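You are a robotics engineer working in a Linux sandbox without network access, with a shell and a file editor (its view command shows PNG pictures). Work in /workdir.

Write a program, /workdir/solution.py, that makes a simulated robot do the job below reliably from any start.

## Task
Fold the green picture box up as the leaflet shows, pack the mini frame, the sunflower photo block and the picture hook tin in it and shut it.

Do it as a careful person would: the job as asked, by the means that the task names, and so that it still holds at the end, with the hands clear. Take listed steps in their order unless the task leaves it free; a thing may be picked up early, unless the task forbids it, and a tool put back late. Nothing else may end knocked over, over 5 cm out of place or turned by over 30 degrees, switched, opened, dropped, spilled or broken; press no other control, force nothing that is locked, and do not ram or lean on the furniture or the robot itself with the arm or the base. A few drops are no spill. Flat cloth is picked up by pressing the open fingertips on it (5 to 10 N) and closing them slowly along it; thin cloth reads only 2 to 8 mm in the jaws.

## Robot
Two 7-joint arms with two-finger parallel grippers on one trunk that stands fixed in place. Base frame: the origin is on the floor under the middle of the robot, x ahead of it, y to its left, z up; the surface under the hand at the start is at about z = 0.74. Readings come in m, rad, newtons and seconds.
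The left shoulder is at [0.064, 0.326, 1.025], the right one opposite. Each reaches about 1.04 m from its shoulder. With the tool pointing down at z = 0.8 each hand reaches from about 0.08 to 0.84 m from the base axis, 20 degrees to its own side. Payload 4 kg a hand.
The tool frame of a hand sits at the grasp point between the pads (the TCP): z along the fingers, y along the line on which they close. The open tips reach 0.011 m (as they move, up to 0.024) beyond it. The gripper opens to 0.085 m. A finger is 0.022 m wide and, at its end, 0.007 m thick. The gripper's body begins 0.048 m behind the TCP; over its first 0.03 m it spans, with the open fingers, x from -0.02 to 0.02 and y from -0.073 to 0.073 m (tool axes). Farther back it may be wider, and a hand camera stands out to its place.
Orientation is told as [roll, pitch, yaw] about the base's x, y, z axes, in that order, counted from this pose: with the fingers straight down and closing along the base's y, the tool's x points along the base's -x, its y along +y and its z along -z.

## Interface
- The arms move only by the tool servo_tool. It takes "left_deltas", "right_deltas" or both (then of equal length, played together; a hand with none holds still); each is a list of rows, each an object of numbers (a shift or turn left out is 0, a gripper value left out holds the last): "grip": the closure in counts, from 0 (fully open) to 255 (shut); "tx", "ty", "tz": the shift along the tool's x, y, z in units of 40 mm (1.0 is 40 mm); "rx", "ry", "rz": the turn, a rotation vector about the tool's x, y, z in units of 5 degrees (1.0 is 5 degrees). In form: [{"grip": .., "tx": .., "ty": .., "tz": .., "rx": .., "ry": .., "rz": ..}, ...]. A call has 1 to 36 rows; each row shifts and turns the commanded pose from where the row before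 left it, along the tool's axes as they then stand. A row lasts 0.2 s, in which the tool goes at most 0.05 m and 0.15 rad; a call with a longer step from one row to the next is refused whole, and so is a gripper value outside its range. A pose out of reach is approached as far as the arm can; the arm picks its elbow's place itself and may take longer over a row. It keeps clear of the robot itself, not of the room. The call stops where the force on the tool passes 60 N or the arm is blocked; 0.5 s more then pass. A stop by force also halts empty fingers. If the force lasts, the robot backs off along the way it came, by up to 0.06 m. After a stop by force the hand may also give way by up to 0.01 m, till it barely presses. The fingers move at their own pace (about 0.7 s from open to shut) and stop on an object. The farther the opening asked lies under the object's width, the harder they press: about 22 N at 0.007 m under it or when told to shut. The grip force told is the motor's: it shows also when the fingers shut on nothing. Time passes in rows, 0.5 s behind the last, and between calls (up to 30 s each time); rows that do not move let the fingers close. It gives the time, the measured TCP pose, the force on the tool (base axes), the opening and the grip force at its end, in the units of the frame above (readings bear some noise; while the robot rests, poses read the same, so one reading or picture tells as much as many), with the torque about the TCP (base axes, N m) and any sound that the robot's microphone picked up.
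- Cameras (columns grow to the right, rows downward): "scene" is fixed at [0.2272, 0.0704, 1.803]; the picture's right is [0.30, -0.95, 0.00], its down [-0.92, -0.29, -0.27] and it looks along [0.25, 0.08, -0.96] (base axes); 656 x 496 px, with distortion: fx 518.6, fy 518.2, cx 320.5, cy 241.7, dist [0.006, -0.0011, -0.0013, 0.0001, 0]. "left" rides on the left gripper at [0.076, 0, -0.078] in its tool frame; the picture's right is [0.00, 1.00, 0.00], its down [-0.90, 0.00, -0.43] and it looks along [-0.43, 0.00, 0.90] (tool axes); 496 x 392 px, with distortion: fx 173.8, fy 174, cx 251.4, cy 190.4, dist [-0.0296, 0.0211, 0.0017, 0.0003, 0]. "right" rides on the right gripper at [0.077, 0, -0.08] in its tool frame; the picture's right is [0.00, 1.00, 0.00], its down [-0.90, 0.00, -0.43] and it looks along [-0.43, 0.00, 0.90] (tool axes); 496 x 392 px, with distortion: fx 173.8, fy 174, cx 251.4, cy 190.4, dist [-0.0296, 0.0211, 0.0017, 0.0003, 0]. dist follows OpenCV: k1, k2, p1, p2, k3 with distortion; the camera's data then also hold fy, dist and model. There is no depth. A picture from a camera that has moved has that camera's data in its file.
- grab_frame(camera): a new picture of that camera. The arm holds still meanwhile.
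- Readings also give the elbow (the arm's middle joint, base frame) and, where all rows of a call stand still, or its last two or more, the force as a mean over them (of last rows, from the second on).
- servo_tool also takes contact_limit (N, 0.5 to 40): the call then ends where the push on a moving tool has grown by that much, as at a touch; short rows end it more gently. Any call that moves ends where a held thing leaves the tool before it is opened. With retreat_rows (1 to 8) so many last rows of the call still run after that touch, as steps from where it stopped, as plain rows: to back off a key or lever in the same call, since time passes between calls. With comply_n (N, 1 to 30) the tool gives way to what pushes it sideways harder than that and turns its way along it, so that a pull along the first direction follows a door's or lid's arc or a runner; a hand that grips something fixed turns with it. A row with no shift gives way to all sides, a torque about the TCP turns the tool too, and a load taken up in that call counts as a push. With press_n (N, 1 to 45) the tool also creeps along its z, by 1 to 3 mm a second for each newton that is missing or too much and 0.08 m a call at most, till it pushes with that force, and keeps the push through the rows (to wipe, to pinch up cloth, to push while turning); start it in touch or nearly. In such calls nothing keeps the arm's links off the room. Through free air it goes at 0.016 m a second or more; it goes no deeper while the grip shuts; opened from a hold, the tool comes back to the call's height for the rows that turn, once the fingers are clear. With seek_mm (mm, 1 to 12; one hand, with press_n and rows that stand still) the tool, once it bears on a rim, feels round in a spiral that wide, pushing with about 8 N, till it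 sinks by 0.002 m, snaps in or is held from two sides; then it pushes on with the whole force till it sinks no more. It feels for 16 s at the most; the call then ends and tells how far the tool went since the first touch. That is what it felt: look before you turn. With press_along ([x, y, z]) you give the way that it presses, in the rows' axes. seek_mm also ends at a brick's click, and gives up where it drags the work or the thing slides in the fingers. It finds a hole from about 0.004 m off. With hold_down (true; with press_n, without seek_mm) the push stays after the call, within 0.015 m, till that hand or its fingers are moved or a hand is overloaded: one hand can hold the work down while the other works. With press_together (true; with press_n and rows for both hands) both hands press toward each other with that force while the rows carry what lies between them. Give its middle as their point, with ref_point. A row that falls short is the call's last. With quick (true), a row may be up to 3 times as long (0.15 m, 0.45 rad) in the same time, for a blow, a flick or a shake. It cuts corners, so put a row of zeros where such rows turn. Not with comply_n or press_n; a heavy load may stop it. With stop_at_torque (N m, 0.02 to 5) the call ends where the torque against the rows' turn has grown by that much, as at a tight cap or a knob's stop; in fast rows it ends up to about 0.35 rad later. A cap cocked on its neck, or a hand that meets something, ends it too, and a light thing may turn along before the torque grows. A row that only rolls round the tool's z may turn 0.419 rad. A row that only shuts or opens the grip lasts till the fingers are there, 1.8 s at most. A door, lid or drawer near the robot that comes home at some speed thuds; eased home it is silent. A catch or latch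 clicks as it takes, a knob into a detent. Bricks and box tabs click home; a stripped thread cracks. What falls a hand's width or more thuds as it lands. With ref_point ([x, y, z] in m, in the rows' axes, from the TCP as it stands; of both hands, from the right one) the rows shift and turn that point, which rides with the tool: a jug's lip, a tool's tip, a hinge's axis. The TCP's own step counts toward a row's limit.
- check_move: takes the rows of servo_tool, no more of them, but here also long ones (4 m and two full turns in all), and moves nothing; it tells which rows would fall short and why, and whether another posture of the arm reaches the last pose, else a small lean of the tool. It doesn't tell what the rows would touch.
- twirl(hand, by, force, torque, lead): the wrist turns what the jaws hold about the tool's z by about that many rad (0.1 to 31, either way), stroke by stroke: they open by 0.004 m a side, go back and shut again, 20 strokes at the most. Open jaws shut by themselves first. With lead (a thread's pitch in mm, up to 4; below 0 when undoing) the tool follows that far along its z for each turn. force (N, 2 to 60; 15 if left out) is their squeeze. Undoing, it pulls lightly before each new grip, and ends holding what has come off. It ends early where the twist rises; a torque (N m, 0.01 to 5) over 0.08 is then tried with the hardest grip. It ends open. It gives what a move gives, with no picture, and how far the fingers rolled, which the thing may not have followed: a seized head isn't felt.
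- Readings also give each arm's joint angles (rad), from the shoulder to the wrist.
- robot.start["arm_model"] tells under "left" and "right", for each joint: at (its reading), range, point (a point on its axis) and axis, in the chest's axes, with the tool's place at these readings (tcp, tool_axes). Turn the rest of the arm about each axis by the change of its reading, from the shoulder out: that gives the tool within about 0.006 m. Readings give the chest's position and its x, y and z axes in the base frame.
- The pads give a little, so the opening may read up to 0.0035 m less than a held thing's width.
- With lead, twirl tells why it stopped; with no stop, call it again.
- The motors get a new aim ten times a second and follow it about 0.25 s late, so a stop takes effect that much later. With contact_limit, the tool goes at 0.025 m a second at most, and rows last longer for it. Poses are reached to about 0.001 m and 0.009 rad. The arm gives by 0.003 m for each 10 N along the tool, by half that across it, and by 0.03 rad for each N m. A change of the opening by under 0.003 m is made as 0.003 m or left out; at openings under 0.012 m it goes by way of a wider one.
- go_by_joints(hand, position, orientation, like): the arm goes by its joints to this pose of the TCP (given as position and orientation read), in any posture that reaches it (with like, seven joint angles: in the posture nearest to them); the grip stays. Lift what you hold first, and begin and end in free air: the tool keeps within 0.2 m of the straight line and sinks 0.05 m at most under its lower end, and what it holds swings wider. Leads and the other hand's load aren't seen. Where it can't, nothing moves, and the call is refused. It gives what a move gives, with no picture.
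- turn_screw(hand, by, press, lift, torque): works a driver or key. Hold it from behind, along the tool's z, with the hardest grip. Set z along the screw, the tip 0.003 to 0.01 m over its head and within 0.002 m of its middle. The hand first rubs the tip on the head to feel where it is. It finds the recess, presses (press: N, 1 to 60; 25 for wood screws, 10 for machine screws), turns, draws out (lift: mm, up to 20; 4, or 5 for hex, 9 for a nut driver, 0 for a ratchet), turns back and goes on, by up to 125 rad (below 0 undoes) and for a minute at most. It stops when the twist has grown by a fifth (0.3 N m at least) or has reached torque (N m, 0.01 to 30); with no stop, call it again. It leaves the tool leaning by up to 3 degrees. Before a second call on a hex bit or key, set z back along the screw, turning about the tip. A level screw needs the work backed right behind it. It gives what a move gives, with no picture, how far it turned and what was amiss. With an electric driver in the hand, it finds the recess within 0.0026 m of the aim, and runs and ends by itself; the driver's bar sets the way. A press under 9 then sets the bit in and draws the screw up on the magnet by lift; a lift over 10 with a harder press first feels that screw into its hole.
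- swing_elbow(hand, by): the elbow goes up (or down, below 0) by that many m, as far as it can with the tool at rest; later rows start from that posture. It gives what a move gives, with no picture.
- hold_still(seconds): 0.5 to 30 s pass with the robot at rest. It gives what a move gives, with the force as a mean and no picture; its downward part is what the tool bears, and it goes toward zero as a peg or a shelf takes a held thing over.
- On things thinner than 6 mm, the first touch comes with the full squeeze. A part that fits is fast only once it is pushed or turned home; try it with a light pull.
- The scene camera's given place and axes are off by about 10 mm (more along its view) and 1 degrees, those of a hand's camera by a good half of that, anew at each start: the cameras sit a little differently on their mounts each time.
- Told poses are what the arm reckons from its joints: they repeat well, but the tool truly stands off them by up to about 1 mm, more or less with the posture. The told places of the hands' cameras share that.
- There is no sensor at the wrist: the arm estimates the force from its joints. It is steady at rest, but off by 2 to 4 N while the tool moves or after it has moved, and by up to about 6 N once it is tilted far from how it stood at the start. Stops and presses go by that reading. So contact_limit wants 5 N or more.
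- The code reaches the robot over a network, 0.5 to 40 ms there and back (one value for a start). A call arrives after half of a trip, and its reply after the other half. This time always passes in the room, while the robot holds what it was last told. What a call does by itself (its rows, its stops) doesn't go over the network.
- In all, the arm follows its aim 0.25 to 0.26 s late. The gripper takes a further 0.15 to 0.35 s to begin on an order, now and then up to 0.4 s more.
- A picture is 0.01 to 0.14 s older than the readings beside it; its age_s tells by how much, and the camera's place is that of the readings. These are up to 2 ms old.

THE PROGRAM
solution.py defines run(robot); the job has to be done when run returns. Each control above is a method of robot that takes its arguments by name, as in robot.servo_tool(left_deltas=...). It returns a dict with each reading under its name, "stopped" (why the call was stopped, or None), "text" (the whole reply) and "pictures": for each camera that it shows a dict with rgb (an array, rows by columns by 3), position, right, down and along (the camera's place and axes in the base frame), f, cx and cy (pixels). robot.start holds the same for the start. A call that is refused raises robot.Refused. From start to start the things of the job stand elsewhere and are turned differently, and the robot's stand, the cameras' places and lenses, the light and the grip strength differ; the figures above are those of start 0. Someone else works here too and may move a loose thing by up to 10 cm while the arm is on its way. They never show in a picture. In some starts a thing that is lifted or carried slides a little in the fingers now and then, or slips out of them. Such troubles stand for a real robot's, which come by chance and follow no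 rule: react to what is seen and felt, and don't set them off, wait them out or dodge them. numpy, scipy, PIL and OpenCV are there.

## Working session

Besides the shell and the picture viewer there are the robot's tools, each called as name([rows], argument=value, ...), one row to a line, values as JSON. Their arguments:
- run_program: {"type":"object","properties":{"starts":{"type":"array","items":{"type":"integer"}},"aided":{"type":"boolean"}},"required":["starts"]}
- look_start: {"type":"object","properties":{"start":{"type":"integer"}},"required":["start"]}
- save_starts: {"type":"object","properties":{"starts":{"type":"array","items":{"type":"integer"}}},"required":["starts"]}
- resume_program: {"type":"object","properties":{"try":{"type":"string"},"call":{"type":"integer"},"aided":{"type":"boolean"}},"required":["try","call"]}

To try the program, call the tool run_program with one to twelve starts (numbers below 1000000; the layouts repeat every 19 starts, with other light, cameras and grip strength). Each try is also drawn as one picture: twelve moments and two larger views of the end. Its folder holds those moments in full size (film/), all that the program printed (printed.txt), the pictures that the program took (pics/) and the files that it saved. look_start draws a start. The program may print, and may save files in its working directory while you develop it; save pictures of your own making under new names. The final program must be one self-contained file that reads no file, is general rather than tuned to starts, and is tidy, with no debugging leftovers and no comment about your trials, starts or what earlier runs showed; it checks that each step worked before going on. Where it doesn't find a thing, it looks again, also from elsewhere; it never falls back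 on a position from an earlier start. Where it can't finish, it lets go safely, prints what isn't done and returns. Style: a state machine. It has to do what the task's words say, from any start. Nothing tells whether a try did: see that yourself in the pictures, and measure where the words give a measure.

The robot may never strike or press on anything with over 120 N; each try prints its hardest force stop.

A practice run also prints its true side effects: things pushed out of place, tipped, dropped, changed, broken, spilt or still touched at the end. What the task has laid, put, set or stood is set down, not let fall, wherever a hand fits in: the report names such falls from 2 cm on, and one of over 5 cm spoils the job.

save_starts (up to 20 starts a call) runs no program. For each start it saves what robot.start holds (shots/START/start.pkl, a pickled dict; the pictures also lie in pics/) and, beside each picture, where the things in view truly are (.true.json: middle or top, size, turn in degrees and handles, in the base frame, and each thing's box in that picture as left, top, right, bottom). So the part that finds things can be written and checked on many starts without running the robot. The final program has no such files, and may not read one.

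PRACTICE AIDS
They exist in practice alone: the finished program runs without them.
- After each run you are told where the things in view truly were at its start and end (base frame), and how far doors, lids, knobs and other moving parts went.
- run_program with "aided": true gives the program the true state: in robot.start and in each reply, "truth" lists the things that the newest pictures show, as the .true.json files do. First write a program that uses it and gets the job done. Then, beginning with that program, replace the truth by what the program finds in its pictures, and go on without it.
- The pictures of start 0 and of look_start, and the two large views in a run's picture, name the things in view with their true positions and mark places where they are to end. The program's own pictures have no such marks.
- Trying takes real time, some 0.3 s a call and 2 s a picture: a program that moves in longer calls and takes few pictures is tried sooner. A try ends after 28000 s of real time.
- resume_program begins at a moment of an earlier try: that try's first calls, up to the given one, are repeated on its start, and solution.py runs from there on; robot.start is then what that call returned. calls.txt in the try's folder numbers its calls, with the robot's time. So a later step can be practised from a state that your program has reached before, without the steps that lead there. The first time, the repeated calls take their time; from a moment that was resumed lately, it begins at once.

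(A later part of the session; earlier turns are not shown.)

```bash
cd /workdir && cat src/50_hands.py
```

```text
# ---------------------------------------------------------------- handwork

class Crease:
    """A level crease and the open hand that works on its panel with the outer finger's pad.

    The frame lies on the table under the crease, and its x points to the flat panel's edge.
    """

    def __init__(self, frame, hand, camera_side, length):
        self.frame, self.hand, self.camera_side, self.length = frame, hand, camera_side, length
        self.pad = 0, camera_side * OPEN / 2, 0

    def at(self, out, z, force=(0, 0), pitch=3):
        axes = rot_y(pitch) @ down(90 * self.camera_side)
        return self.frame.aim((out, 0, z), axes, OPEN, self.pad, (force[0], 0, force[1]))

    def before_edge(self, z):
        return self.at(self.length + 0.005, z)

    def on_arc(self, angle, radius, inward=0, onward=0, z=0, pitch=3):
        """The tip on the panel at that angle, pushing toward the crease and around it."""
        force = -inward * cos(angle) - onward * sin(angle), onward * cos(angle) - inward * sin(angle)
        return self.at(radius * cos(angle), radius * sin(angle) + z, force, pitch)


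class Hands:
    """The motions on the box, each in the box's frame. A side is -1 (near) or 1 (far).

    Card springs back to about 0.6 of the angle at which it was held, so whatever has to stand
    square by itself is bent far over and kept there for a while.
    """

    SETTING_TIME = 8

    def __init__(self, arms, box=None):
        self.arms = arms
        self.box = box
        self.holder = None

    def press_aim(self, hand, x, y, z, force=(0, 0, 0)):
        """The open fingertips on the box's floor, with the hand leaning out of the other's way."""
        end = 1 if hand == LEFT else -1
        for twist in range(0, 41, 5):
            axes = rot_z(end * twist) @ rot_x(-end * 30) @ down(-90 * end)
            if self.arms.models[hand].stretch(self.box.aim((x, y + end * twist / 2000, 0), axes)) < 0.705:
                break
        return self.box.aim((x, y + end * twist / 2000, z), axes, OPEN, (-HALF_FINGER_WIDTH, 0, 0), force)

    def hold(self, hand, x, y, force):
        self.arms.travel(hand, self.press_aim(hand, x, y, 0.012), 0.1)
        self.arms.bear_down(hand, self.press_aim(hand, x, y, CARD - 0.001, force))
        self.holder = hand

    def release(self, height=0.09):
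        if self.holder:
            hand, self.holder = self.holder, None
            self.arms.let_up(hand, height)

    def stand_by(self, hand, height=0.11):
        """Takes the hand to its own end of the box."""
        y, lean = (0.14, 0) if hand == LEFT else (-0.19, 15)
        self.arms.travel(hand, self.box.aim((0, y, 0.13), rot_x(lean) @ down(0), OPEN), height)

    def catch_edge(self, crease, push):
        """Slides a fingertip over the table against the panel's edge. Tells the edge's radius."""
        edge = crease.length
        self.arms.go(crease.hand, crease.before_edge(-0.001), crease.at(edge + 0.005, -0.001, (0, -5)),
                     crease.at(edge - 0.002, -0.001, (-4, -5)), crease.at(edge - 0.002, -0.001, (-push - 2, -5)),
                     step=0.004)
        return crease.frame.to_local(self.arms.spot(crease.hand, crease.pad))[0] - 0.0015

    def side_crease(self, side, y=0):
        return Crease(self.box.child((side * SIDE_X, y, 0), rot_z(90 - 90 * side)), LEFT, side, WALL)

    def pry_side(self, side, push):
        """Breaks a side's crease, lifting the side by the grip of a pad on its edge."""
        arms, crease = self.arms, self.side_crease(side)
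        arms.travel(LEFT, crease.before_edge(0.012), 0.07)
        idle = arms.push(LEFT)
        radius = self.catch_edge(crease, push)
        arms.go(LEFT, *(crease.at(radius, z, (-push, 0)) for z in (0, 0.001, 0.002, 0.003)))
        push += np.clip(push - (idle - arms.push(LEFT)) @ crease.frame.axes[:, 0], -2, 5)
        arms.go(LEFT, *(crease.on_arc(angle, radius, push, 6 * ramp(angle, 0, 14))
                        for angle in (4, 6, 8, 10, 13, 16, 20, 24, 28, 32, 36)))
        arms.go(LEFT, crease.on_arc(14, WALL), crease.at(WALL + 0.007, 0.012), crease.at(WALL + 0.007, 0.07), step=0.015)

    def fold_side(self, side):
        arms, crease = self.arms, self.side_crease(side, 0.08)
        arms.travel(LEFT, crease.at(WALL + 0.007, 0.01), 0.05)
        arms.go(LEFT, crease.at(WALL + 0.004, 0.003),
                *(crease.on_arc(angle, WALL - 0.011 * ramp(angle, 40, 90), 7 * ramp(angle, 60, 30),
                                5 * ramp(angle, 12, 30), -0.009 * ramp(angle, 90, 40))
                  for angle in range(12, 151, 6)))
        arms.wait(self.SETTING_TIME)
        arms.go(LEFT, *(crease.on_arc(angle, 0.044) for angle in (130, 110, 90, 75)), crease.at(0.015, 0.085), step=0.015)

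    def fold_ear(self, hand, side, limit):
        """Swings an ear in with the shut fingers: the left hand a back ear, the right a front one."""
        arms, end = self.arms, 1 if hand == LEFT else -1

        def at(angle, z=0.026):
            off = CARD / 2 + HALF_FINGER_WIDTH * (abs(cos(angle)) + abs(sin(angle)))
            x, y = SIDE_X - 0.042 * sin(angle) + off * cos(angle), EAR_Y + 0.042 * cos(angle) + off * sin(angle)
            return self.box.aim((side * x, end * y, z), rot_x(-end * 12) @ down(end * 90))

        arms.travel(hand, at(-15, 0.08), 0.08)
        arms.go(hand, at(-15), *map(at, np.linspace(0, limit, 13)))
        arms.wait(self.SETTING_TIME)
        arms.go(hand, *map(at, (130, 110, 90, 70)), at(70, 0.085))

    def front_crease(self):
        return Crease(self.box.child((0, -WALL_Y, 0), rot_z(-90)), RIGHT, 1, WALL + WALL_TOP + INNER_WALL + 0.001)

    def fold_front(self, push):
        arms, crease = self.arms, self.front_crease()
        arms.travel(RIGHT, crease.before_edge(0.012), 0.08)
        radius = self.catch_edge(crease, 7)
        arms.go(RIGHT, *(crease.at(radius, z, (-7, 0)) for z in (0, 0.002, 0.005, 0.01, 0.005)),
                crease.before_edge(0.005), step=0.005)
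        radius = self.catch_edge(crease, push)
        arms.go(RIGHT, *(crease.on_arc(angle, radius - 0.003 * ramp(angle, 5, 25) - 0.004 * ramp(angle, 50, 80), push,
                                       2.5 * ramp(angle, 0, 25), pitch=3 + 17 * ramp(angle, 2, 20))
                         for angle in (0, 2, 5, *range(10, 91, 8))))
        arms.go(RIGHT, crease.on_arc(70, 0.106, pitch=20), crease.on_arc(42, 0.108, pitch=20),
                crease.at(0.1, 0.115, pitch=20))

    def roll_front(self):
        """Stands the front wall up with the shut fingers and rolls the inner wall over the ears."""
        arms = self.arms

        def at(y, z, lean=30, force=(0, 0)):
            return self.box.aim((0, y - WALL_Y, z), rot_x(lean) @ down(0), 0, (0, -FINGER * ramp(z, 0.06, 0.09), 0), (0, *force))

        def over(angle, ahead, force):
            return at(0.042 * sin(angle) + ahead, 0.057 + 0.042 * cos(angle), 30 - 25 * ramp(angle, 40, 130),
                      (force * cos(angle), -force * sin(angle)))

        arms.travel(RIGHT, at(-0.11, 0.115), 0.11)
        arms.go(RIGHT, at(-0.11, 0.115), at(-0.11, 0.055),
                *(at(-0.098 * cos(angle) - 0.002, 0.098 * sin(angle)) for angle in range(40, 91, 10)))
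        arms.go(RIGHT, *(over(angle, 0.006 * ramp(angle, 60, 90) - 0.002, 5) for angle in (*range(10, 81, 10), 85, 90)))
        arms.wait(3)
        arms.go(RIGHT, over(70, 0, 0), over(60, -0.008, 0), step=0.005)
        arms.go(RIGHT, *(over(angle, 0.02 * ramp(angle, 100, 130) - 0.012, 2) for angle in range(70, 151, 5)), step=0.003)
        arms.wait(3)
        arms.go(RIGHT, at(0.04, 0.06, 15), at(0.02, 0.085, 25), at(-0.02, 0.095), at(-0.05, 0.1))

    def wall_grip(self, y, z, lean, gap):
        """The right hand astride the front wall; y and z place the outer pad's tip."""
        return self.box.aim((0.025, y - WALL_Y, z), rot_x(lean) @ down(0), gap, (0, gap / 2, 0))

    def clamp_front(self):
        """Takes the front wall and the rolled inner wall between the jaws and closes them."""
        arms, at = self.arms, self.wall_grip
        arms.travel(RIGHT, at(-0.07, 0.09, 35, 0.045), 0.09)
        arms.go(RIGHT, at(-0.07, 0.04, 35, 0.045), at(-0.003, 0.042, 35, 0.045), step=0.012)
        arms.go(RIGHT, at(-0.003, 0.04, 17, 0.045), at(-0.003, 0.036, 0, 0.045), at(-0.003, 0.026, 0, 0.045), step=0.008)
        arms.grip(RIGHT, 0.033, at(-0.003, 0.022, 0, 0.033))
        arms.grip(RIGHT, 0.022, at(-0.003, 0.02, 0, 0.022))
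        arms.grip(RIGHT, 0, at(-0.002, 0.02, 0, 0.01))
        if arms.gap(RIGHT) > 0.012:
            arms.go(RIGHT, *(at(-0.002, 0.02, lean, 0.01)._replace(gap=0) for lean in (9, 9, 9, 0, 0, 0)), turn=3)

    def press_tabs_home(self):
        """Presses on the clamped wall's top till the tabs click, and lets the wall go."""
        arms = self.arms

        def at(z, force=0):
            return self.box.aim((-0.058, -EAR_Y, z), rot_x(-20) @ rot_y(-18) @ down(-90), force=(0, 0, -force))

        arms.travel(LEFT, at(0.066), 0.09)
        for _ in range(3):
            arms.go(LEFT, at(0.057, 42), at(0.057, 42))
            arms.grip(RIGHT, 0.014)
            arms.go(LEFT, at(0.057, 15))
            arms.grip(RIGHT, 0)
            if arms.clicked:
                break
        arms.go(LEFT, at(0.057), at(0.09), self.press_aim(LEFT, -0.03, 0.04, 0.11))
        arms.grip(RIGHT, 0.03)

    def drag(self, hand, place):
        """Slides the box to the place: the left hand by the near side, the right by the front wall."""
        arms = self.arms
        point, axes = ((-SIDE_X - 0.003, 0.06, 0.025), down(-90)) if hand == LEFT else ((0, -EAR_Y, 0.025), down(0))
        arms.travel(hand, self.box.aim(point, axes)._replace(gap=0.04), 0.08)
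        arms.grip(hand, 0)
        if arms.gap(hand) < 0.0012:
            raise StepFailed("the jaws missed the box's wall")
        arms.go(hand, place.aim(point, axes), step=0.008, turn=2.5)
        self.box = place
        arms.grip(hand, 0.03)
        self.stand_by(hand)

    def lid_frame(self, back, slope):
        """On the lid's crease, with y along the lid and z out of its inner face."""
        return self.box.child((0, WALL_Y + WALL * cos(back), CARD / 2 + WALL * sin(back)), rot_x(slope))

    def wing_grip(self, side, angle, back=90, slope=90, gap=0, lift=0, off=0):
        """The left hand astride a wing of the raised lid."""
        tilt = np.interp(angle, (30, 125), (15 if side < 0 else 0, 50))
        wing = self.lid_frame(back, slope).child((side * WING_X, 0.148 + lift, 0), rot_x(-slope) @ rot_z(-side * angle))
        return wing.aim((side * 0.031, 0, 0), rot_y(side * tilt) @ down(0), gap, (0, 0, off))

    def behind_wing(self, side, back, slope, depth, push=0, pitch=3):
        """The left hand's outer pad on the back of a flat wing, that deep under its top edge."""
        point = self.lid_frame(back, slope).to_base((side * (WING_X + 0.029), WING_END - depth, -CARD / 2))
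        return self.box.aim(self.box.to_local(point), rot_x(-pitch) @ down(0), OPEN, (0, -OPEN / 2, 0),
                            (0, -push * cos(slope + 12), -push * sin(slope - 12)))

    def take_wing(self, side, back, slope, push):
        """Stands the lid up by the end of a flat wing, pinches the wing and raises the back wall."""
        arms, short = self.arms, 0

        def back_at(angle):
            return back + min(0.36 * (angle - slope), 9)

        def at(angle):
            depth = short + np.interp(angle, (0, 25, 45, 90), (0, 0.0015, 0.006, 0.016))
            return self.behind_wing(side, back_at(angle), angle, depth, push * ramp(angle, 60, 40),
                                    np.interp(angle, (10, 40, 60, 90), (3, 14, 14, 0)) * ramp(slope, 55, 40))

        if slope < 5:
            crease = Crease(self.box.child((side * (WING_X + 0.029), WALL_Y + WALL, 0), rot_z(90)), LEFT, -1, WING_END)
            arms.travel(LEFT, crease.before_edge(0.012), 0.08)
            back, slope, short = 0, 0, WING_END - self.catch_edge(crease, push - 1)
        else:
            short, first = 0.004, at(slope)
            behind = first.position + self.box.axes @ (0, 0.03, -0.008)
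            arms.travel(LEFT, first._replace(position=behind, force=np.zeros(3)), 0.08 + 0.23 * sin(slope))
        for angles in ((0, 0.5, 1.5, 4, 8, 13, 19, 25), (31, 38, 45, 52), (60, 68, 76, 83, 90)):
            arms.go(LEFT, *(at(angle) for angle in angles if angle >= slope))
        back = back_at(90)
        arms.go(LEFT, *(self.wing_grip(side, 0, back, 90 + np.degrees(gap / 0.32), gap)
                        for gap in (0.06, 0.06, 0.04, 0.04, 0.02, 0.02, 0, 0, 0, 0)))
        if not 0.0012 < arms.gap(LEFT) < 0.006:
            raise StepFailed("the jaws missed the wing")
        arms.go(LEFT, *(self.wing_grip(side, 0, angle, lift=0.003) for angle in np.arange(90, back, -5)[::-1]))

    def bend_wing(self, side):
        arms = self.arms
        arms.go(LEFT, *(self.wing_grip(side, angle) for angle in range(10, 131, 10)))
        arms.wait(3)
        arms.go(LEFT, *(self.wing_grip(side, angle) for angle in (115, 100, 85, 75)),
                *(self.wing_grip(side, 75, back) for back in (75, 60, 50)))
        arms.grip(LEFT, 0.02)
        arms.go(LEFT, self.wing_grip(side, 75, 50, gap=0.02, off=0.04))

    def behind_lid(self):
        return self.box.aim((0, 0.23, 0.29), rot_y(-10) @ down(0), 0.06)

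    def squeeze_wing(self, side, last_gap):
        """Takes the lid and its bent wing between the jaws, and squeezes the wing far over."""
        arms = self.arms

        def at(inset, swing, gap, slope=90, tilt=15):
            upright = rot_x(-np.interp(slope, (55, 80), (80, 90)))
            hinge = self.lid_frame(0.53 * slope, slope).child((side * WING_X, 0.158, -CARD / 2), upright)
            return hinge.aim((-side * inset, 0, 0), rot_y(side * tilt) @ down(side * swing), gap,
                             (-side * HALF_FINGER_WIDTH, -gap / 2, 0))

        def beside(x, y, z, lean):
            return self.box.aim((side * x, y, z), rot_y(-side * lean) @ down(0), 0.06)

        arms.travel(LEFT, beside(0.15, 0.07, 0.19, 10), 0.19)
        arms.go(LEFT, beside(0.15, 0.22, 0.15, 10), at(-0.02, 50, 0.06, 55, -5), at(0.012, 50, 0.06, 55, 5),
                *(at(0.012, 50, 0.06, slope, 8) for slope in range(62, 91, 7)))
        arms.go(LEFT, *[at(0.012, 50, 0.05)] * 3, at(0.012, 40, 0.042), at(0.012, 30, 0.037))
        arms.go(LEFT, at(0.012, 0, 0.032))
        arms.grip(LEFT, 0.025, at(0.024, 0, 0.025))
        arms.grip(LEFT, last_gap, at(0.032, 0, last_gap))
        arms.wait(self.SETTING_TIME)
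        arms.go(LEFT, *[at(0.024, 0, 0.035)] * 3, *[at(0.012, 0, 0.07)] * 3, at(0.012, 0, 0.07, 75, 10),
                at(0.012, 0, 0.07, 62, 8), at(-0.03, 0, 0.07, 62, -5), beside(0.12, 0.22, 0.27, 12 + 10 * side), self.behind_lid())

    def bend_flap(self, rest_back, rest_slope):
        arms = self.arms

        def at(angle, gap=0.0, lift=0, back=rest_back, slope=rest_slope):
            flap = self.lid_frame(back, slope).child((0, LID, 0), rot_x(angle - 90))
            return flap.aim((0, 0, 0.02 + lift), down(0), gap)

        arms.travel(LEFT, at(22, OPEN, 0.06), 0.29)
        arms.go(LEFT, at(22, OPEN, -0.003), *[at(22, 0.04)] * 2, *[at(22)] * 4)
        if arms.gap(LEFT) > 0.0012:
            arms.go(LEFT, *(at(angle, back=30, slope=56) for angle in range(35, 101, 5)))
            arms.wait(4)
            arms.go(LEFT, at(80), at(70), *[at(58, 0.02)] * 3, at(58, 0.02, 0.045))
        arms.travel(LEFT, self.behind_lid(), 0.3)

    def back_push(self, y, z, lean, gap=OPEN):
        """The left hand behind the box: y and z place its lower tip, the upper one meets the lid."""
        return self.box.aim((0, WALL_Y + y, z), rot_x(-lean) @ down(0), gap, (0, -gap / 2, 0))

    def front_stop(self, y, z, lean=36):
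        """The right hand's open fingertips before the front wall."""
        return self.box.aim((0, y - WALL_Y, z), rot_x(lean) @ down(-90), OPEN, (-HALF_FINGER_WIDTH, 0, 0))

    def shut_lid(self):
        """The left hand stands the back wall up and rolls the lid down; the right tucks the flap in."""
        arms, push, stop = self.arms, self.back_push, self.front_stop

        def roll(*leans):
            arms.go(LEFT, *(push(0, 0.035 - (65 - lean) / 15000, lean) for lean in leans), turn=2)

        arms.travel(RIGHT, stop(-0.02, 0.03), 0.09)
        arms.go(RIGHT, stop(-0.0025, 0.03))
        arms.travel(LEFT, push(0.16, 0.29, 0, 0.02), 0.29)
        arms.go(LEFT, *(push(*pose, 0.02) for pose in ((0.17, 0.17, 15), (0.115, 0.09, 35), (0.08, 0.02, 48))))
        arms.raise_elbow(LEFT)
        arms.grip(LEFT, OPEN, push(0.075, 0.015, 48))
        arms.go(LEFT, push(0.03, 0.02, 60), push(0.015, 0.03, 68), push(0.006, 0.036, 68), push(0, 0.036, 66), step=0.006)
        roll(60, 50, 42, 35)
        arms.go(RIGHT, stop(-0.04, 0.03), stop(-0.04, 0.045, 8), stop(-0.015, 0.062, 8))
        arms.go(RIGHT, stop(0.016, 0.062, 8), step=0.005)
        roll(30, 25, 21)
        arms.go(RIGHT, stop(-0.012, 0.062, 8), stop(-0.012, 0.03, 20), stop(-0.0025, 0.03, 20))
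        roll(18, 16, 14)
        arms.wait(self.SETTING_TIME)
        arms.go(LEFT, push(0.01, 0.04, 14), push(0.01, 0.15, 14))
        arms.go(RIGHT, stop(-0.05, 0.03, 20), stop(-0.05, 0.15, 20))
```

```bash
cd /workdir && cat src/60_job.py
```

```text
# ---------------------------------------------------------------- the job

class State(Enum):
    SURVEY = "find the flat box"
    NEAR_SIDE = "fold the near side up"
    PLACE_BLANK = "slide the box within reach of both hands"
    FAR_SIDE = "fold the far side up"
    BACK_EARS = "fold the back ears in"
    FRONT_EARS = "fold the front ears in"
    FRONT_WALL = "fold the front wall up"
    INNER_WALL = "roll the inner wall over and lock its tabs"
    PLACE_TRAY = "make room for the lid"
    NEAR_WING = "raise the back wall and fold the near wing in"
    FAR_WING = "fold the far wing in"
    FLAP = "fold the flap in"
    CHOOSE = "find the things to pack"
    PICK = "pick them up"
    PUT_IN = "lay them in the box"
    PLACE_BOX = "make room for shutting the box"
    SHUT = "shut the lid"
    DONE = "done"


class Job:
    """The state machine. Each state's method checks its own result and names the next state."""

    TRIES = 5
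    TABLE_MIDDLE = TABLE.child((0.55, 0.15, 0), np.eye(3))

    def __init__(self, robot):
        self.robot = robot
        self.arms = Arms(robot)
        self.sight = Sight(self.arms)
        self.hands = Hands(self.arms)
        self.folds = dict.fromkeys(PANELS, 0)
        self.room = None
        self.grasp = None
        self.packed = set()
        self.attempt = 0

    def run(self):
        state, failures = State.SURVEY, Counter()
        while state is not State.DONE:
            step = state, len(self.packed)
            self.attempt = failures[step]
            if self.attempt == self.TRIES:
                return self.give_up(state)
            try:
                state = getattr(self, state.name.lower())()
            except (StepFailed, self.robot.Refused) as trouble:
                print(f"Could not {state.value}: {trouble}")
                failures[step] += 1
                self.let_go()
                if state in (State.PICK, State.PUT_IN):
                    state = State.CHOOSE
        print("The box is folded, packed and shut.")

    def give_up(self, state):
        states = list(State)
        print("Not done: " + "; ".join(step.value for step in states[states.index(state):-1]) + ".")
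        print("Not packed: " + (", ".join(name for name in THINGS if name not in self.packed) or "nothing") + ".")

    def let_go(self):
        """Opens both hands and lifts them off the work, the one that holds the box down last."""
        for hand in sorted(HANDS, key=lambda hand: hand == self.hands.holder):
            try:
                if hand == self.hands.holder:
                    self.hands.release()
                    continue
                self.arms.resync(hand)
                self.arms.grip(hand, min(self.arms.gap(hand) + 0.025, OPEN))
                self.arms.rise(hand, np.clip(TABLE_Z + 0.3 - self.arms.spot(hand)[2], 0, 0.11))
            except (StepFailed, self.robot.Refused) as trouble:
                print(f"The {hand} hand did not come free: {trouble}")

    # ---- looking

    def locate(self, *creases):
        """Finds the box anew, and the angles of these creases. A tuple of creases shares one angle."""
        groups = [crease if isinstance(crease, tuple) else (crease,) for crease in creases]
        unsure = carried_by(sum(groups, ()))
        views = self.sight.look(*CAMERAS)
        box, shown = search_box(views, self.hands.box, self.folds, 0.13, 24)
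        if shown < 0.1:
            raise StepFailed("the box is not to be seen")
        box = self.hands.box = self.sight.fit(views, box, self.folds, [name for name in PANELS if name not in unsure])
        for group in groups:
            choices = [{**self.folds, **dict.fromkeys(group, angle)} for angle in range(0, 121, 2)]
            self.folds, _ = best_folds(views, box, choices, carried_by(group))
        return views

    def expect(self, name, least):
        if self.folds[name] < least:
            raise StepFailed(f"the {name} stands at {self.folds[name]} degrees only")

    def find_things(self, views, names, known):
        """Notes in known where the named things lie. Tells which of them the views show."""
        found = []
        for name in names:
            place = name in known and find_thing(views, THINGS[name], known[name].origin, 0.11)
            place = place or find_thing(views, THINGS[name], TABLE.to_base((0.58, -0.02, 0)), 0.36)
            if place:
                known[name] = place
                found.append(name)
        return found

    # ---- common moves

    def park(self, hand, shift=0):
        """Takes the hand high up to its own side, elbow up. Each shift gives another point of view."""
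        x, y = (0.38, 0.38) if hand == LEFT else (0.42, -0.22)
        self.arms.go_by_joints(hand, TABLE.aim((x + 0.09 * (shift % 3), y - 0.1 * (shift % 2), 0.32), down(-90), OPEN))

    def hold(self, hand, x, y, force, *creases):
        """Holds the box down at that place of its floor, with the box located under the hold."""
        for _ in range(3):
            self.hands.release()
            meant = self.hands.box
            self.hands.hold(hand, x, y, force)
            self.locate(*creases)
            if np.linalg.norm(self.hands.box.origin - meant.origin) < 0.012:
                return
        raise StepFailed("the box does not stay in its place")

    def make_room(self, hand, work):
        """Slides the box to where that work is best done."""
        views = self.locate()
        self.find_things(views[::2], THINGS.keys() - self.packed, self.room.things)
        box = self.hands.box
        place = plan_place(self.robot, self.room, box, self.folds, work)
        if np.linalg.norm(place.origin - box.origin) > 0.005 or abs(place.yaw - box.yaw) > 1:
            self.hands.drag(hand, place)

    # ---- the tray

    def survey(self):
        for hand in (RIGHT, LEFT):
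            self.park(hand, self.attempt)
        views = self.sight.look(*CAMERAS)
        blank, shown = search_box(views, self.TABLE_MIDDLE, {}, 0.28, 60)
        if shown < 0.2:
            raise StepFailed("the box is not to be seen")
        above = TABLE.child((min(blank.origin[0] - 0.03, 0.53), blank.origin[1], 0), np.eye(3))
        for hand, y, z, lean, azimuth in ((LEFT, 0, 0.18, -15, 90), (LEFT, 0.08, 0.1, 0, 0), (LEFT, 0.18, 0.2, 0, -90),
                                          (RIGHT, -0.14, 0.2, 5, -90), (RIGHT, -0.1, 0.1, 15, 0), (RIGHT, -0.12, 0.18, 15, 90)):
            self.arms.travel(hand, above.aim((0, y, z), rot_x(lean) @ down(azimuth), OPEN), 0.1)
            views += self.sight.look(hand)
        later, _ = search_box(views[-1:] + self.sight.look("scene"), blank, {}, 0.13, 24)
        if np.linalg.norm(later.origin - blank.origin) > 0.015:
            raise StepFailed("the box was moved meanwhile")
        self.hands.box = self.sight.fit(views, blank, {}, calibrate=True)
        views, things = self.sight.balance(views, self.hands.box), {}
        self.find_things(views[:3:2], THINGS, things)
        self.room = Room(views, self.hands.box, things)
        return State.NEAR_SIDE

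    def side(self, side):
        name = f"{SIDE_NAME[side]} side"
        self.hold(RIGHT, 0.04 if side < 0 else -0.018, -0.03, (5 * side, 0, -42), name)
        if self.folds[name] < 12:
            self.hands.pry_side(side, 14 + self.attempt)
            self.locate(name)
            self.expect(name, 12)
        self.hands.fold_side(side)
        self.locate(name)
        self.expect(name, 74)

    def near_side(self):
        self.side(-1)
        return State.PLACE_BLANK

    def place_blank(self):
        self.hands.release()
        self.hands.stand_by(RIGHT)
        self.make_room(LEFT, tray_work)
        return State.FAR_SIDE

    def far_side(self):
        self.hands.stand_by(LEFT)
        self.side(1)
        return State.BACK_EARS

    def ears(self, hand, end, limit, least):
        for side in (1, -1):
            name = f"{SIDE_NAME[side]} {end} ear"
            for further in (0, 4, 8):
                if self.folds[name] < least:
                    self.hands.fold_ear(hand, side, limit + further)
                    self.hands.stand_by(hand)
                    self.folds[name] = 88
                    self.locate(f"{SIDE_NAME[side]} side", name)
            self.expect(name, least - 8)

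    def back_ears(self):
        if not self.hands.holder:
            self.hands.stand_by(LEFT)
            self.hold(RIGHT, 0, -0.03, (0, 0, -42))
        self.ears(LEFT, "back", 163, 84)
        return State.FRONT_EARS

    def hold_from_behind(self):
        if self.hands.holder != LEFT:
            self.hands.release()
            self.hands.stand_by(RIGHT)
            self.hold(LEFT, 0, 0.05, (0, 0, -42), "front wall", "wall top", "inner wall")

    def front_ears(self):
        self.hold_from_behind()
        self.ears(RIGHT, "front", 154, 76)
        return State.FRONT_WALL

    def front_wall(self):
        self.hold_from_behind()
        self.hands.fold_front(6 + self.attempt)
        self.locate("front wall")
        self.expect("front wall", 28)
        return State.INNER_WALL

    def inner_wall(self):
        self.hold_from_behind()
        self.hands.roll_front()
        self.hands.clamp_front()
        if not 0.007 < self.arms.gap(RIGHT) < 0.013:
            raise StepFailed("the inner wall does not lie against the front wall")
        self.hands.release()
        self.hands.press_tabs_home()
        if not self.arms.clicked:
            raise StepFailed("the tabs did not click")
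        self.folds.update(dict.fromkeys(("front wall", "wall top", "inner wall", "near front ear", "far front ear"), 90))
        return State.PLACE_TRAY

    def place_tray(self):
        for hand in HANDS:
            self.hands.stand_by(hand)
        self.locate("near side", "far side")
        self.make_room(RIGHT, lid_work)
        return State.NEAR_WING

    # ---- the lid

    def lid_rest(self):
        return self.folds["back wall"], self.folds["back wall"] + self.folds["lid"]

    def hold_tray(self, name):
        if not self.hands.holder:
            self.arms.travel(LEFT, self.hands.behind_lid(), 0.29)
            self.hold(RIGHT, 0, -0.01, (0, 0, -30), ("back wall", "lid"), "lid", name)

    def check_lid(self, name, angle):
        self.folds.update({"back wall": 34, "lid": 34, name: angle})
        self.locate(("back wall", "lid"), "lid", name)

    def wing(self, side):
        name = f"{SIDE_NAME[side]} wing"
        self.hold_tray(name)
        if self.folds[name] < 48:
            self.hands.take_wing(side, *self.lid_rest(), 7 + self.attempt)
            self.hands.bend_wing(side)
        for gap in (0.014, 0.011, 0.008):
            if self.folds[name] < 87:
                self.hands.squeeze_wing(side, gap)
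                self.check_lid(name, 92)
        self.expect(name, 80)

    def near_wing(self):
        self.wing(-1)
        return State.FAR_WING

    def far_wing(self):
        self.wing(1)
        return State.FLAP

    def flap(self):
        self.hold_tray("flap")
        self.hands.bend_flap(*self.lid_rest())
        self.check_lid("flap", 55)
        self.expect("flap", 42)
        self.hands.release()
        self.hands.stand_by(RIGHT)
        self.park(LEFT)
        return State.CHOOSE

    # ---- packing

    def choose(self):
        """Finds the things that are still to pack, and takes one inside the box first."""
        self.arms.rise(RIGHT, max(TABLE_Z + 0.2 - self.arms.spot(RIGHT)[2], 0))
        self.park(RIGHT, self.attempt)
        found = self.find_things(self.locate(), [name for name in THINGS if name not in self.packed], self.room.things)
        if not found:
            raise StepFailed("none of them is to be seen")
        box = self.hands.box
        grasps = [plan_grasp(self.arms.models[RIGHT], self.room, box, name) for name in found]
        self.grasp = min(grasps, key=lambda grasp: round(grasp.cost) - self.lies_in_box(grasp.name))
        return State.PICK

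    def lies_in_box(self, name):
        return oblong_distance(self.hands.box, (SIDE_X, WALL_Y), self.room.things[name].origin) < -0.02

    def pick(self):
        arms, name = self.arms, self.grasp.name
        for _ in range(4):
            meant = self.room.things[name]
            self.grasp = plan_grasp(arms.models[RIGHT], self.room, self.hands.box, name)
            arms.travel(RIGHT, grasp_aim(meant, self.grasp, 0.06, 0.03), 0.15)
            if not self.find_things(self.sight.look(RIGHT), [name], self.room.things):
                raise StepFailed(f"the {name} is no longer there")
            place = self.room.things[name]
            if THINGS[name].round:
                place.axes = meant.axes
            if np.linalg.norm(place.origin - meant.origin) < 0.01 and abs(wrap(place.yaw - meant.yaw)) < 10:
                break
        if (arms.go(RIGHT, grasp_aim(place, self.grasp, 0.02, 0.02))
                or arms.go(RIGHT, grasp_aim(place, self.grasp, 0, 0.02), contact_limit=10)):
            raise StepFailed(f"a finger met something beside the {name}")
        arms.grip(RIGHT, self.grasp.width - SQUEEZE)
        self.expect_held()
        return State.PUT_IN

    def expect_held(self):
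        if abs(self.arms.gap(RIGHT) - self.grasp.width) > 0.005:
            raise StepFailed(f"the {self.grasp.name} is not in the jaws")

    def put_in(self):
        arms, grasp = self.arms, self.grasp

        def at(lift):
            return berth_aim(arms.models[RIGHT], self.hands.box, grasp, lift)

        arms.travel(RIGHT, at(0.068), 0.07)
        self.expect_held()
        self.locate()
        arms.go(RIGHT, at(0.068), at(0.02))
        self.expect_held()
        arms.go(RIGHT, at(-0.001), contact_limit=10)
        self.expect_held()
        arms.grip(RIGHT, min(grasp.width + 0.008, OPEN))
        arms.travel(RIGHT, self.hands.box.aim((0, -0.05, 0.1), rot_x(20) @ down(90), OPEN), 0.08)
        seen = self.find_things(self.sight.look(RIGHT), self.packed | {grasp.name}, self.room.things)
        self.packed = set(filter(self.lies_in_box, seen))
        if grasp.name not in self.packed:
            raise StepFailed(f"the {grasp.name} is not to be seen in the box")
        return State.PLACE_BOX if len(self.packed) == len(THINGS) else State.CHOOSE

    # ---- shutting

    def place_box(self):
        self.hands.stand_by(RIGHT)
        self.make_room(RIGHT, Hands.shut_lid)
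        return State.SHUT

    def shut(self):
        self.locate()
        self.hands.shut_lid()
        self.folds.update(dict.fromkeys(carried_by(["back wall"]), 90))
        self.locate("lid")
        self.expect("lid", 84)
        for hand in HANDS:
            self.arms.rise(hand, 0.08)
        return State.DONE


def run(robot):
    Job(robot).run()
```

```bash
cd /workdir && cat src/32_things.py src/35_room.py src/55_plan.py src/90_dev.py
```

```text
# ---------------------------------------------------------------- the things to pack

# A berth is the thing's place in the box. A sketch of its top is painted patch over patch, in
# mm from its middle: an oblong as (half width, lowest y, highest y), a disc as (radius, middle).
Thing = namedtuple("Thing", "width length round berth sketch")
THING_HEIGHT = 0.016
THINGS = {
    "mini frame": Thing(0.054, 0.076, False, (-0.038, 0.04), (
        ((27, -38, 38), (80, 72, 75)), ((19, -30, 30), (140, 115, 127)),
        ((19, -13, 30), (175, 160, 152)), ((19, 4, 30), (222, 210, 212)))),
    "sunflower photo block": Thing(0.052, 0.072, False, (0.037, 0.04), (
        ((26, -36, 36), (175, 138, 105)), ((24, -34, 34), (122, 116, 68)), ((24, 0, 34), (185, 186, 200)),
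        ((16, (-3, 4)), (222, 178, 80)), ((7, (-3, 4)), (132, 96, 58)))),
    "picture hook tin": Thing(0.051, 0.051, True, (0, -0.032), (
        ((25.5, (0, 0)), (95, 105, 122)), ((22, (0, 0)), (247, 230, 218)), ((14, -3, 12), (209, 198, 193)))),
}


def paint(thing, yaw, cell):
    """The thing's sketch on a grid along the base's x and y, and which cells it covers."""
    half = int(thing.length * 0.62 / cell)
    x, y = 1000 * cell * np.mgrid[-half:half + 1, -half:half + 1]
    x, y = x * cos(yaw) + y * sin(yaw), y * cos(yaw) - x * sin(yaw)
    picture, covers = np.zeros((*x.shape, 3)) + thing.sketch[0][1], []
    for (size, *where), colour in thing.sketch:
        if len(where) == 1:
            depth = size - np.hypot(x - where[0][0], y - where[0][1])
        else:
            depth = np.min([size - abs(x), y - where[0], where[1] - y], axis=0)
        covers.append(np.clip(0.5 + depth / 2.5, 0, 1))
        picture += covers[-1][..., None] * (colour - picture)
    return picture, np.float32(covers[0])


def contrasts(colours):
    """Brightness, redness and yellowness, on a scale that the light does not change."""
    red, green, blue = np.log(np.moveaxis(colours, -1, 0) + 20)
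    return np.float32([(red + green + blue) / 3, 2 * (red - green), red / 2 + green / 2 - blue])


def match_thing(view, thing, middle, reach, cell, yaws):
    """Where near the middle the view is most like the thing's top, and how like (1 at most)."""
    x, y = cell * np.mgrid[-(reach // cell):reach // cell + 1, -(reach // cell):reach // cell + 1]
    grid = middle + np.stack([x, y, 0 * x], axis=-1)
    colours = view.colours_at(grid + vec(0, 0, THING_HEIGHT))
    unseen = np.float32(np.isnan(colours[..., 0]))
    layers = contrasts(cv2.GaussianBlur(np.nan_to_num(colours), (0, 0), 0.001 / cell))
    found = []
    for yaw in yaws:
        picture, weights = paint(thing, yaw, cell)
        weights /= weights.sum()
        sketch = contrasts(picture)
        sketch -= np.sum(sketch * weights, axis=(1, 2), keepdims=True)
        overlap = sum(cv2.filter2D(layer, -1, part * weights) for layer, part in zip(layers, sketch))
        variance = (cv2.filter2D(np.sum(layers ** 2, axis=0), -1, weights)
                    - sum(cv2.filter2D(layer, -1, weights) ** 2 for layer in layers))
        likeness = 2 * overlap / (variance + np.sum(sketch ** 2 * weights)) * (cv2.filter2D(unseen, -1, weights) < 0.01)
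        found.append((Frame(grid.reshape(-1, 3)[likeness.argmax()], rot_z(yaw)), likeness.max()))
    return max(found, key=lambda entry: entry[1])


def find_thing(views, thing, middle, reach):
    """The frame under the thing, with x across its width; None if no view shows it there."""
    found = []
    for view in views:
        place, _ = match_thing(view, thing, middle, reach + 0.05, 0.003, range(0, 360, 90 if thing.round else 15))
        found.append(match_thing(view, thing, place.origin, 0.06, 0.001, place.yaw + np.arange(-10, 11, 2)))
    place, likeness = max(found, key=lambda entry: entry[1])
    return place if likeness > 0.7 else None


# ---------------------------------------------------------------- the room

def oblong_distance(frame, half_sizes, points):
    """How far the points lie outside an oblong on the table, seen from above."""
    beyond = np.abs(frame.to_local(points)[..., :2]) - half_sizes
    return np.linalg.norm(np.maximum(beyond, 0), axis=-1) + np.minimum(beyond.max(axis=-1), 0)


class Room:
    """A map of the table: its front edge, the wall to its left, and what stands on it."""

    CELL = 0.004
    CORNER = vec(0.16, -0.6)
    GRID = np.stack(np.meshgrid(np.arange(CORNER[0], 1.05, CELL), np.arange(CORNER[1], 0.9, CELL), [TABLE_Z],
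                                indexing="ij"), axis=-1)[:, :, 0]

    def __init__(self, views, blank, things):
        self.things = things
        colours = np.array([view.colours_at(self.GRID) for view in views])
        known = np.uint8(self.to_things(self.GRID, things) < 0.012)
        for name, frame in panel_frames(blank, {}).items():
            cv2.fillConvexPoly(known, self.cells(frame.to_base(HULLS[name][0]))[:, ::-1], 1)
        known = cv2.dilate(known, np.ones((5, 5), np.uint8)) > 0
        self.edge = self.find_edge(colours, known, blank)
        x, y = self.GRID[:, 0, 0], self.GRID[0, :, 1]
        wooden = (np.hypot(*tint(colours)) < 0.045).sum(axis=0) > 0.2 * np.isfinite(colours[..., 0]).sum(axis=0)
        taken = np.uint8(~wooden & ~known & (x[:, None] > self.edge + 0.01))
        taken = cv2.morphologyEx(taken, cv2.MORPH_CLOSE, np.ones((3, 3), np.uint8))
        taken = cv2.morphologyEx(taken, cv2.MORPH_OPEN, np.ones((6, 6), np.uint8))
        walled = (taken[np.abs(x - self.edge - 0.16) < 0.14].mean(axis=0) > 0.5) & (y > blank.origin[1] + 0.3)
        self.wall = y[walled].min(initial=y[-1])
        taken[:, y > self.wall] = 1
        outside, inside = (cv2.distanceTransform(mask, cv2.DIST_L2, 5) for mask in (1 - taken, taken))
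        self.distances = (outside - inside) * self.CELL

    def cells(self, points):
        cells = np.round((points[..., :2] - self.CORNER) / self.CELL)
        return np.int32(np.clip(cells, 0, np.array(self.GRID.shape[:2]) - 1))

    def find_edge(self, colours, known, blank):
        """The edge is the one line in front of the box that all views see in the same place."""
        shades = np.log(np.where(known[..., None], np.nan, colours) + 10)
        steps = (shades[:, 2:] - shades[:, :-2])[:, :, np.abs(self.GRID[0, :, 1] - blank.origin[1] - 0.05) < 0.42]
        lines = np.nan_to_num(np.minimum(np.linalg.norm(steps, axis=-1), 0.3)).sum(axis=2)
        lines = np.log((lines + 1) / (np.isfinite(steps[..., 0]).sum(axis=2) + 20)).mean(axis=0)
        lines -= np.convolve(lines, np.ones(9) / 9, "same")
        x = self.GRID[1:-1, 0, 0]
        return x[np.argmax(lines * (x > 0.19) * (x < blank.origin[0] - 0.05))]

    def to_others(self, points):
        """How far the points are from the wall and from what is not part of the job."""
        cells = self.cells(points)
        return self.distances[cells[..., 0], cells[..., 1]]

    def to_things(self, points, names):
        """How far the points are from the named things to pack."""
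        return np.min([np.ones(points.shape[:-1])]
                      + [oblong_distance(self.things[name], vec(THINGS[name].width, THINGS[name].length) / 2, points)
                         for name in names], axis=0)


# ---------------------------------------------------------------- planning

class Rehearsal(Arms):
    """Arms that move nothing and only note their aims."""

    def __init__(self, robot):
        super().__init__(robot)
        self.noted = {hand: [] for hand in HANDS}

    def move(self, ways, **_):
        for hand, way in ways.items():
            self.noted[hand] += way
            self.aims[hand] = self.noted[hand][-1]

    def travel(self, hand, aim, height):
        self.go(hand, aim)

    def pose(self, hand):
        return self.aims[hand][:2] if hand in self.aims else super().pose(hand)

    def gap(self, hand):
        return CARD

    def call(self, tool, **arguments):
        pass


def tray_work(hands):
    hands.pry_side(1, 0)
    hands.fold_side(1)
    for hand, side in product(HANDS, SIDE_NAME):
        hands.fold_ear(hand, side, 160)
    hands.fold_front(0)
    hands.roll_front()
    hands.clamp_front()
    hands.press_tabs_home()


def lid_work(hands):
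    hands.drag(RIGHT, hands.box)
    for side, rest in ((-1, 0), (1, 34)):
        hands.take_wing(side, rest, 2 * rest, 0)
        hands.bend_wing(side)
        hands.squeeze_wing(side, 0.02)
    hands.bend_flap(34, 68)


def worst(strains):
    """A cost that grows steeply as the greatest strain along the last axis nears 1."""
    return np.maximum(np.max(strains, axis=-1), 0) ** 4


def plan_place(robot, room, box, folds, work):
    """The place for the box at which the arms have most room for that work."""
    arms = Rehearsal(robot)
    work(Hands(arms, box))
    steps = np.array(list(product(np.arange(-10, 9) * 0.012, np.arange(-14, 6) * 0.015, range(-42, 22, 3))))
    steps = steps[np.abs(box.yaw + steps[:, 2]) < 24]

    def turned(vectors, share=1.0):
        return vectors @ Rotation.from_euler("z", -share * steps[:, 2:], degrees=True).as_matrix()

    def placed(points, share=1.0):
        return box.origin + turned(points - box.origin, share) + share * steps[:, None] * (1, 1, 0)

    frames = panel_frames(box, folds)
    card = np.vstack([frames[name].to_base(np.vstack([HULLS[name][0], RIMS[name][0][::10]])) for name in PANELS])
    card = card[card[:, 2] < TABLE_Z + 0.03]
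    outside = [name for name, place in room.things.items() if oblong_distance(box, (SIDE_X, WALL_Y), place.origin) > 0]
    costs = 0.3 * np.linalg.norm(steps / (1, 1, 400), axis=1) + 0.03 * steps.any(axis=1)
    costs += worst((room.edge + 0.035 - placed(frames["floor"].to_base(HULLS["floor"][0]))[..., 0]) / 0.045)
    for share, margin in ((0.5, 0.015), (1, 0.035)):
        costs += worst(1 - room.to_others(placed(card, share)) / margin)
        costs += worst(1 - room.to_things(placed(card, share), outside) / margin)
    for hand, aims in arms.noted.items():
        positions, axes = (np.array([aim[part] for aim in aims[::2]]) for part in (0, 1))
        tips = np.array([aim.position + finger * (aim.gap / 2 + FINGER) * aim.axes[:, 1]
                         for aim in aims for finger in (-1, 1) if aim.position[2] < TABLE_Z + 0.065])
        positions, directions = placed(positions), turned(axes[..., 2])
        costs += worst(arms.models[hand].strain(positions, directions))
        costs += worst(((positions - WRIST * directions)[..., 1] + 0.11 - room.wall) / 0.055)
        costs += worst(1.2 - room.to_others(placed(tips[::3])) / 0.05)
    x, y, yaw = steps[costs.argmin()]
    return Frame(box.origin + (x, y, 0), box.axes @ rot_z(yaw))


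# turn is about the upright, lean about the line on which the jaws close, slant across it.
Grasp = namedtuple("Grasp", "cost name width turn lean slant")
SQUEEZE = 0.009


def grasp_aim(frame, grasp, lift=0.0, loose=0.0):
    """The hand at the thing that lies on that frame."""
    z = 0.004 + HALF_FINGER_WIDTH * abs(sin(grasp.lean)) + grasp.width / 2 * abs(sin(grasp.slant))
    axes = rot_z(grasp.turn) @ rot_x(grasp.slant) @ rot_y(grasp.lean) @ down(0)
    return frame.aim((0, 0, z + lift), axes, grasp.width)._replace(gap=min(grasp.width + loose, OPEN))


def berth_aim(model, box, grasp, lift=0.0):
    """The hand with the thing over its berth, the way round that is easier to reach."""
    thing = THINGS[grasp.name]
    yaws = (90 - grasp.turn, 270 - grasp.turn) if thing.round else (0, 180)
    aims = [grasp_aim(box.child((*thing.berth, CARD), rot_z(yaw)), grasp._replace(slant=0), lift, -SQUEEZE) for yaw in yaws]
    return min(aims, key=lambda aim: model.stretch(aim) - 0.001 * aim.axes[1, 0])


def plan_grasp(model, room, box, name):
    """The right hand's best grasp of the thing."""
    thing, place, others = THINGS[name], room.things[name], [other for other in room.things if other != name]
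    body = np.array([(0, 0.073, -0.06), (0, -0.073, -0.06), (0.085, 0, -0.08), (-0.04, 0, -0.1)])
    grasps = []
    for turn, lean, slant in product(range(0, 360, 15 if thing.round else 90), range(-36, 13, 6), range(-8, 9, 4)):
        width = thing.width if turn % 180 else thing.length
        grasp = Grasp(0, name, width, turn, lean, slant)
        aim, berth = grasp_aim(place, grasp, loose=0.02), berth_aim(model, box, grasp)
        tool = Frame(aim.position, aim.axes)
        tips, knuckles = (tool.to_base([(x, y * (aim.gap / 2 + out), z) for x in (-0.011, 0.011) for y in (-1, 1)])
                          for out, z in ((FINGER, 0.015), (0.018, -0.03)))
        twist = model.attitude(aim)[-1] - model.heading(aim)
        cost = (abs(lean) / 200 + abs(slant) / 40 + (width - thing.width) * 30 + worst([abs(twist) / 40 - 3.2])
                + worst(model.strain(vec(aim.position, berth.position), vec(aim.axes, berth.axes)[..., 2]))
                + worst(1 - room.to_things(tips, others) / 0.012)
                + worst(1 - np.abs(oblong_distance(box, (SIDE_X, EAR_Y), np.vstack([tips, knuckles]))) / 0.015)
                + min(worst(1 - room.to_others(tool.to_base(body)) / 0.05), 2))
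        grasps.append(grasp._replace(cost=cost))
    return min(grasps)

# ======================= development harness
import pickle, time, sys, traceback
np.set_printoptions(precision=4, suppress=True, linewidth=200)
TN = {'near side':'left side','far side':'right side','near front ear':'left front ear','far front ear':'right front ear','near back ear':'left back ear','far back ear':'right back ear','front wall':'front wall','wall top':'wall top','inner wall':'inner wall','back wall':'back wall','lid':'lid','near wing':'left lid wing','far wing':'right lid wing','flap':'lid flap'}
SH = {'left side':'Ns','right side':'Fs','left front ear':'NF','right front ear':'FF','left back ear':'NB','right back ear':'FB','front wall':'fw','wall top':'wt','inner wall':'iw','back wall':'bw','lid':'lid','left lid wing':'Nw','right lid wing':'Fw','lid flap':'fl'}
TRUTH = {}; NOW = {}; LOG = []; PICS = []; LINES = []; LOCS = []; JOB = []; NCALL = [0]; CHEAT = [False]; STATES = []
def say(o): LINES.append(o)
def note(rep):
    NOW.clear()
    for t in rep.get('truth', []) or []:
        n = t['name'].replace('green picture box', 'box').replace('box ', ''); TRUTH[n] = NOW[n] = t
def truebox():
    b = TRUTH['box']; c = np.array(b['centre']); ys = []
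    for n, a in (('left side',180),('right side',0),('front wall',-90),('back wall',90)):
        if n in NOW:
            d = np.array(NOW[n]['pivot'])-c; ys.append((np.degrees(np.arctan2(d[1], d[0]))-a-b['yaw']+180) % 360-180)
    return Frame((c[0], c[1], 0.74), rot_z(b['yaw']+np.clip(np.mean(ys+[0]),-.5,.5)))
LAST = {}
def changed(k, v, tol=0.9):
    if np.abs(np.array(LAST.get(k, 0))-v).max() > tol: LAST[k] = v; return True
def tstate():
    o = ''
    if 'box' in NOW and changed('box', np.r_[np.array(NOW['box']['centre'])*1000, NOW['box']['yaw'], NOW['box']['tilt']]): b = NOW['box']; o += f"box={b['centre'][0]:.3f},{b['centre'][1]:.3f},{b['centre'][2]:.3f},{b['yaw']:.0f},{b['tilt']} "
    return o + ' '.join(f"{k}={NOW[n]['now']:.0f}" for n, k in SH.items() if n in NOW and changed(k, NOW[n]['now']))
_call = Arms.call; _locate = Job.locate
def where():
    f = sys._getframe(2); names = []
    while f:
        if type(f.f_locals.get('self')).__name__ in ('Job', 'Hands') or f.f_code.co_name == 'experiment': names.append(f'{f.f_code.co_name}:{f.f_lineno}')
        f = f.f_back
    return names[0] if names else ''
def call(self, tool, **a):
    NCALL[0] += 1; rep = _call(self, tool, **a); note(rep)
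    o = f"{NCALL[0]} {rep['t']:.0f}s {where()} " + tstate()
    for h in HANDS:
        if h+'_deltas' in a or a.get('hand') == h:
            B = truebox() if 'box' in TRUTH else (JOB[0].hands.box or TABLE)
            p = B.to_local(self.spot(h))*1000; F = B.axes.T @ self.push(h)
            o += f" |{h[0]} {p[0]:.1f},{p[1]:.1f},{p[2]:.1f} F{F[0]:.0f},{F[1]:.0f},{F[2]:.0f} g{self.gap(h)*1000:.1f}"
    say(o)
    for l in rep['text'].split('\n'):
        if not l.startswith(('t:', 'left_', 'right_', 'chest', 'left joints', 'right joints', 'truth', 'stops so far')): say(f"   >> {l[:230]} {rep['left_joint angles'] if 'left hand' in l else ''} {rep['right_joint angles'] if 'right hand' in l else ''}")
    LOG.append((NCALL[0], {k: v for k, v in rep.items() if k != 'pictures'}, dict(self.commanded), a, where()))
    return rep
def picture(self, cam):
    rep = self.robot.grab_frame(camera=cam); note(rep); NCALL[0] += 1; t = tstate()
    if t: say(f"{NCALL[0]} pic {cam} {t}")
    PICS.append((NCALL[0], cam, where(), rep['pictures'][cam], dict(NOW), {k: v for k, v in self.reading.items() if k not in ('pictures','text','truth')}))
    return rep['pictures'][cam]
def fr(b): return b and (b.origin, b.axes)
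def locate(self, *creases):
    before = fr(self.hands.box), dict(self.folds); n = len(PICS)
    views = _locate(self, *creases); b = self.hands.box
    names = list(dict.fromkeys(sum((c if isinstance(c, tuple) else (c,) for c in creases), ())))
    o = f"{NCALL[0]} LOC {b.origin[0]:.4f},{b.origin[1]:.4f},{b.yaw:.1f}"; tb = None; tf = {}
    if 'box' in TRUTH:
        tb = truebox(); e = tb.to_local(b.origin)*1000; o += f" err {e[0]:.1f},{e[1]:.1f},{b.yaw-tb.yaw:.1f}"; tf = {k: TRUTH[v]['now'] for k, v in TN.items() if v in TRUTH}
    say(o + ''.join(f" {SH[TN[k]]}={self.folds[k]:.0f}" + (f"/{tf[k]:.0f}" if k in tf else '') for k in names))
    LOCS.append(dict(call=NCALL[0], pics=(n, len(PICS)), before=before, creases=creases, after=(fr(b), dict(self.folds)), true=(fr(tb), tf)))
    if CHEAT[0] and tb:
        self.folds.update({k: tf[k] for k in names if k in tf})
        if np.linalg.norm(e) > 3 or abs(b.yaw-tb.yaw) > 1: self.hands.box = tb
    return views
Arms.call = call; Arms.picture = picture; Job.locate = locate
def snapshot(j):
    return dict(box=fr(j.hands.box), folds=dict(j.folds), holder=j.hands.holder, packed=set(j.packed), mounts=dict(j.sight.mounts), balances={k: v.copy() for k, v in j.sight.balances.items()}, clicked=j.arms.clicked,
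                aims={h: tuple(a) for h, a in j.arms.aims.items()}, commanded=dict(j.arms.commanded), room=j.room and dict(j.room.__dict__, things={k: fr(v) for k, v in j.room.things.items()}))
def wrap_state(st):
    inner = getattr(Job, st.name.lower())
    def outer(job):
        if st in STOP: return State.DONE
        if SKIP and st is not SKIP[0]: return SKIP[0]
        SKIP.clear(); say(f'== {st.name} try {job.attempt} after call {NCALL[0]}'); STATES.append((st.name, NCALL[0], snapshot(job)))
        try: return inner(job)
        except Exception as e: say(f'!! {e}'); raise
    setattr(Job, st.name.lower(), outer)
STOP = []; SKIP = []
for _s in list(State)[:-1]: wrap_state(_s)
def restore(j, s):
    j.hands.box = Frame(*s['box']); j.folds = s['folds']; j.hands.holder = s['holder']; j.packed = s['packed']; j.sight.mounts = s['mounts']; j.sight.balances = s['balances']; j.arms.clicked = s['clicked']
    j.arms.aims = {h: Aim(*a) for h, a in s['aims'].items()}; j.arms.commanded = s['commanded']
    j.room = Room.__new__(Room); j.room.__dict__.update(s['room']); j.room.things = {k: Frame(*v) for k, v in s['room']['things'].items()}
def experiment(j): j.run()
RESUME = None
def run(robot):
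    note(robot.start); j = Job(robot); JOB.append(j)
    if RESUME:
        import base64, zlib
        name, NCALL[0], s = pickle.loads(zlib.decompress(base64.b64decode(RESUME))); restore(j, s); SKIP.append(State[name])
    try: experiment(j)
    except Exception: print(traceback.format_exc()[-900:])
    finally:
        for n, v in (('log', LOG), ('pics', PICS), ('locs', LOCS), ('states', STATES)): pickle.dump(v, open(n+'.pkl', 'wb'))
        open('trace.txt', 'w').write('\n'.join(LINES)+'\n')
        print('final', ' '.join(f"{k}={TRUTH[n]['now']:.0f}" for n, k in SH.items() if n in TRUTH))
```

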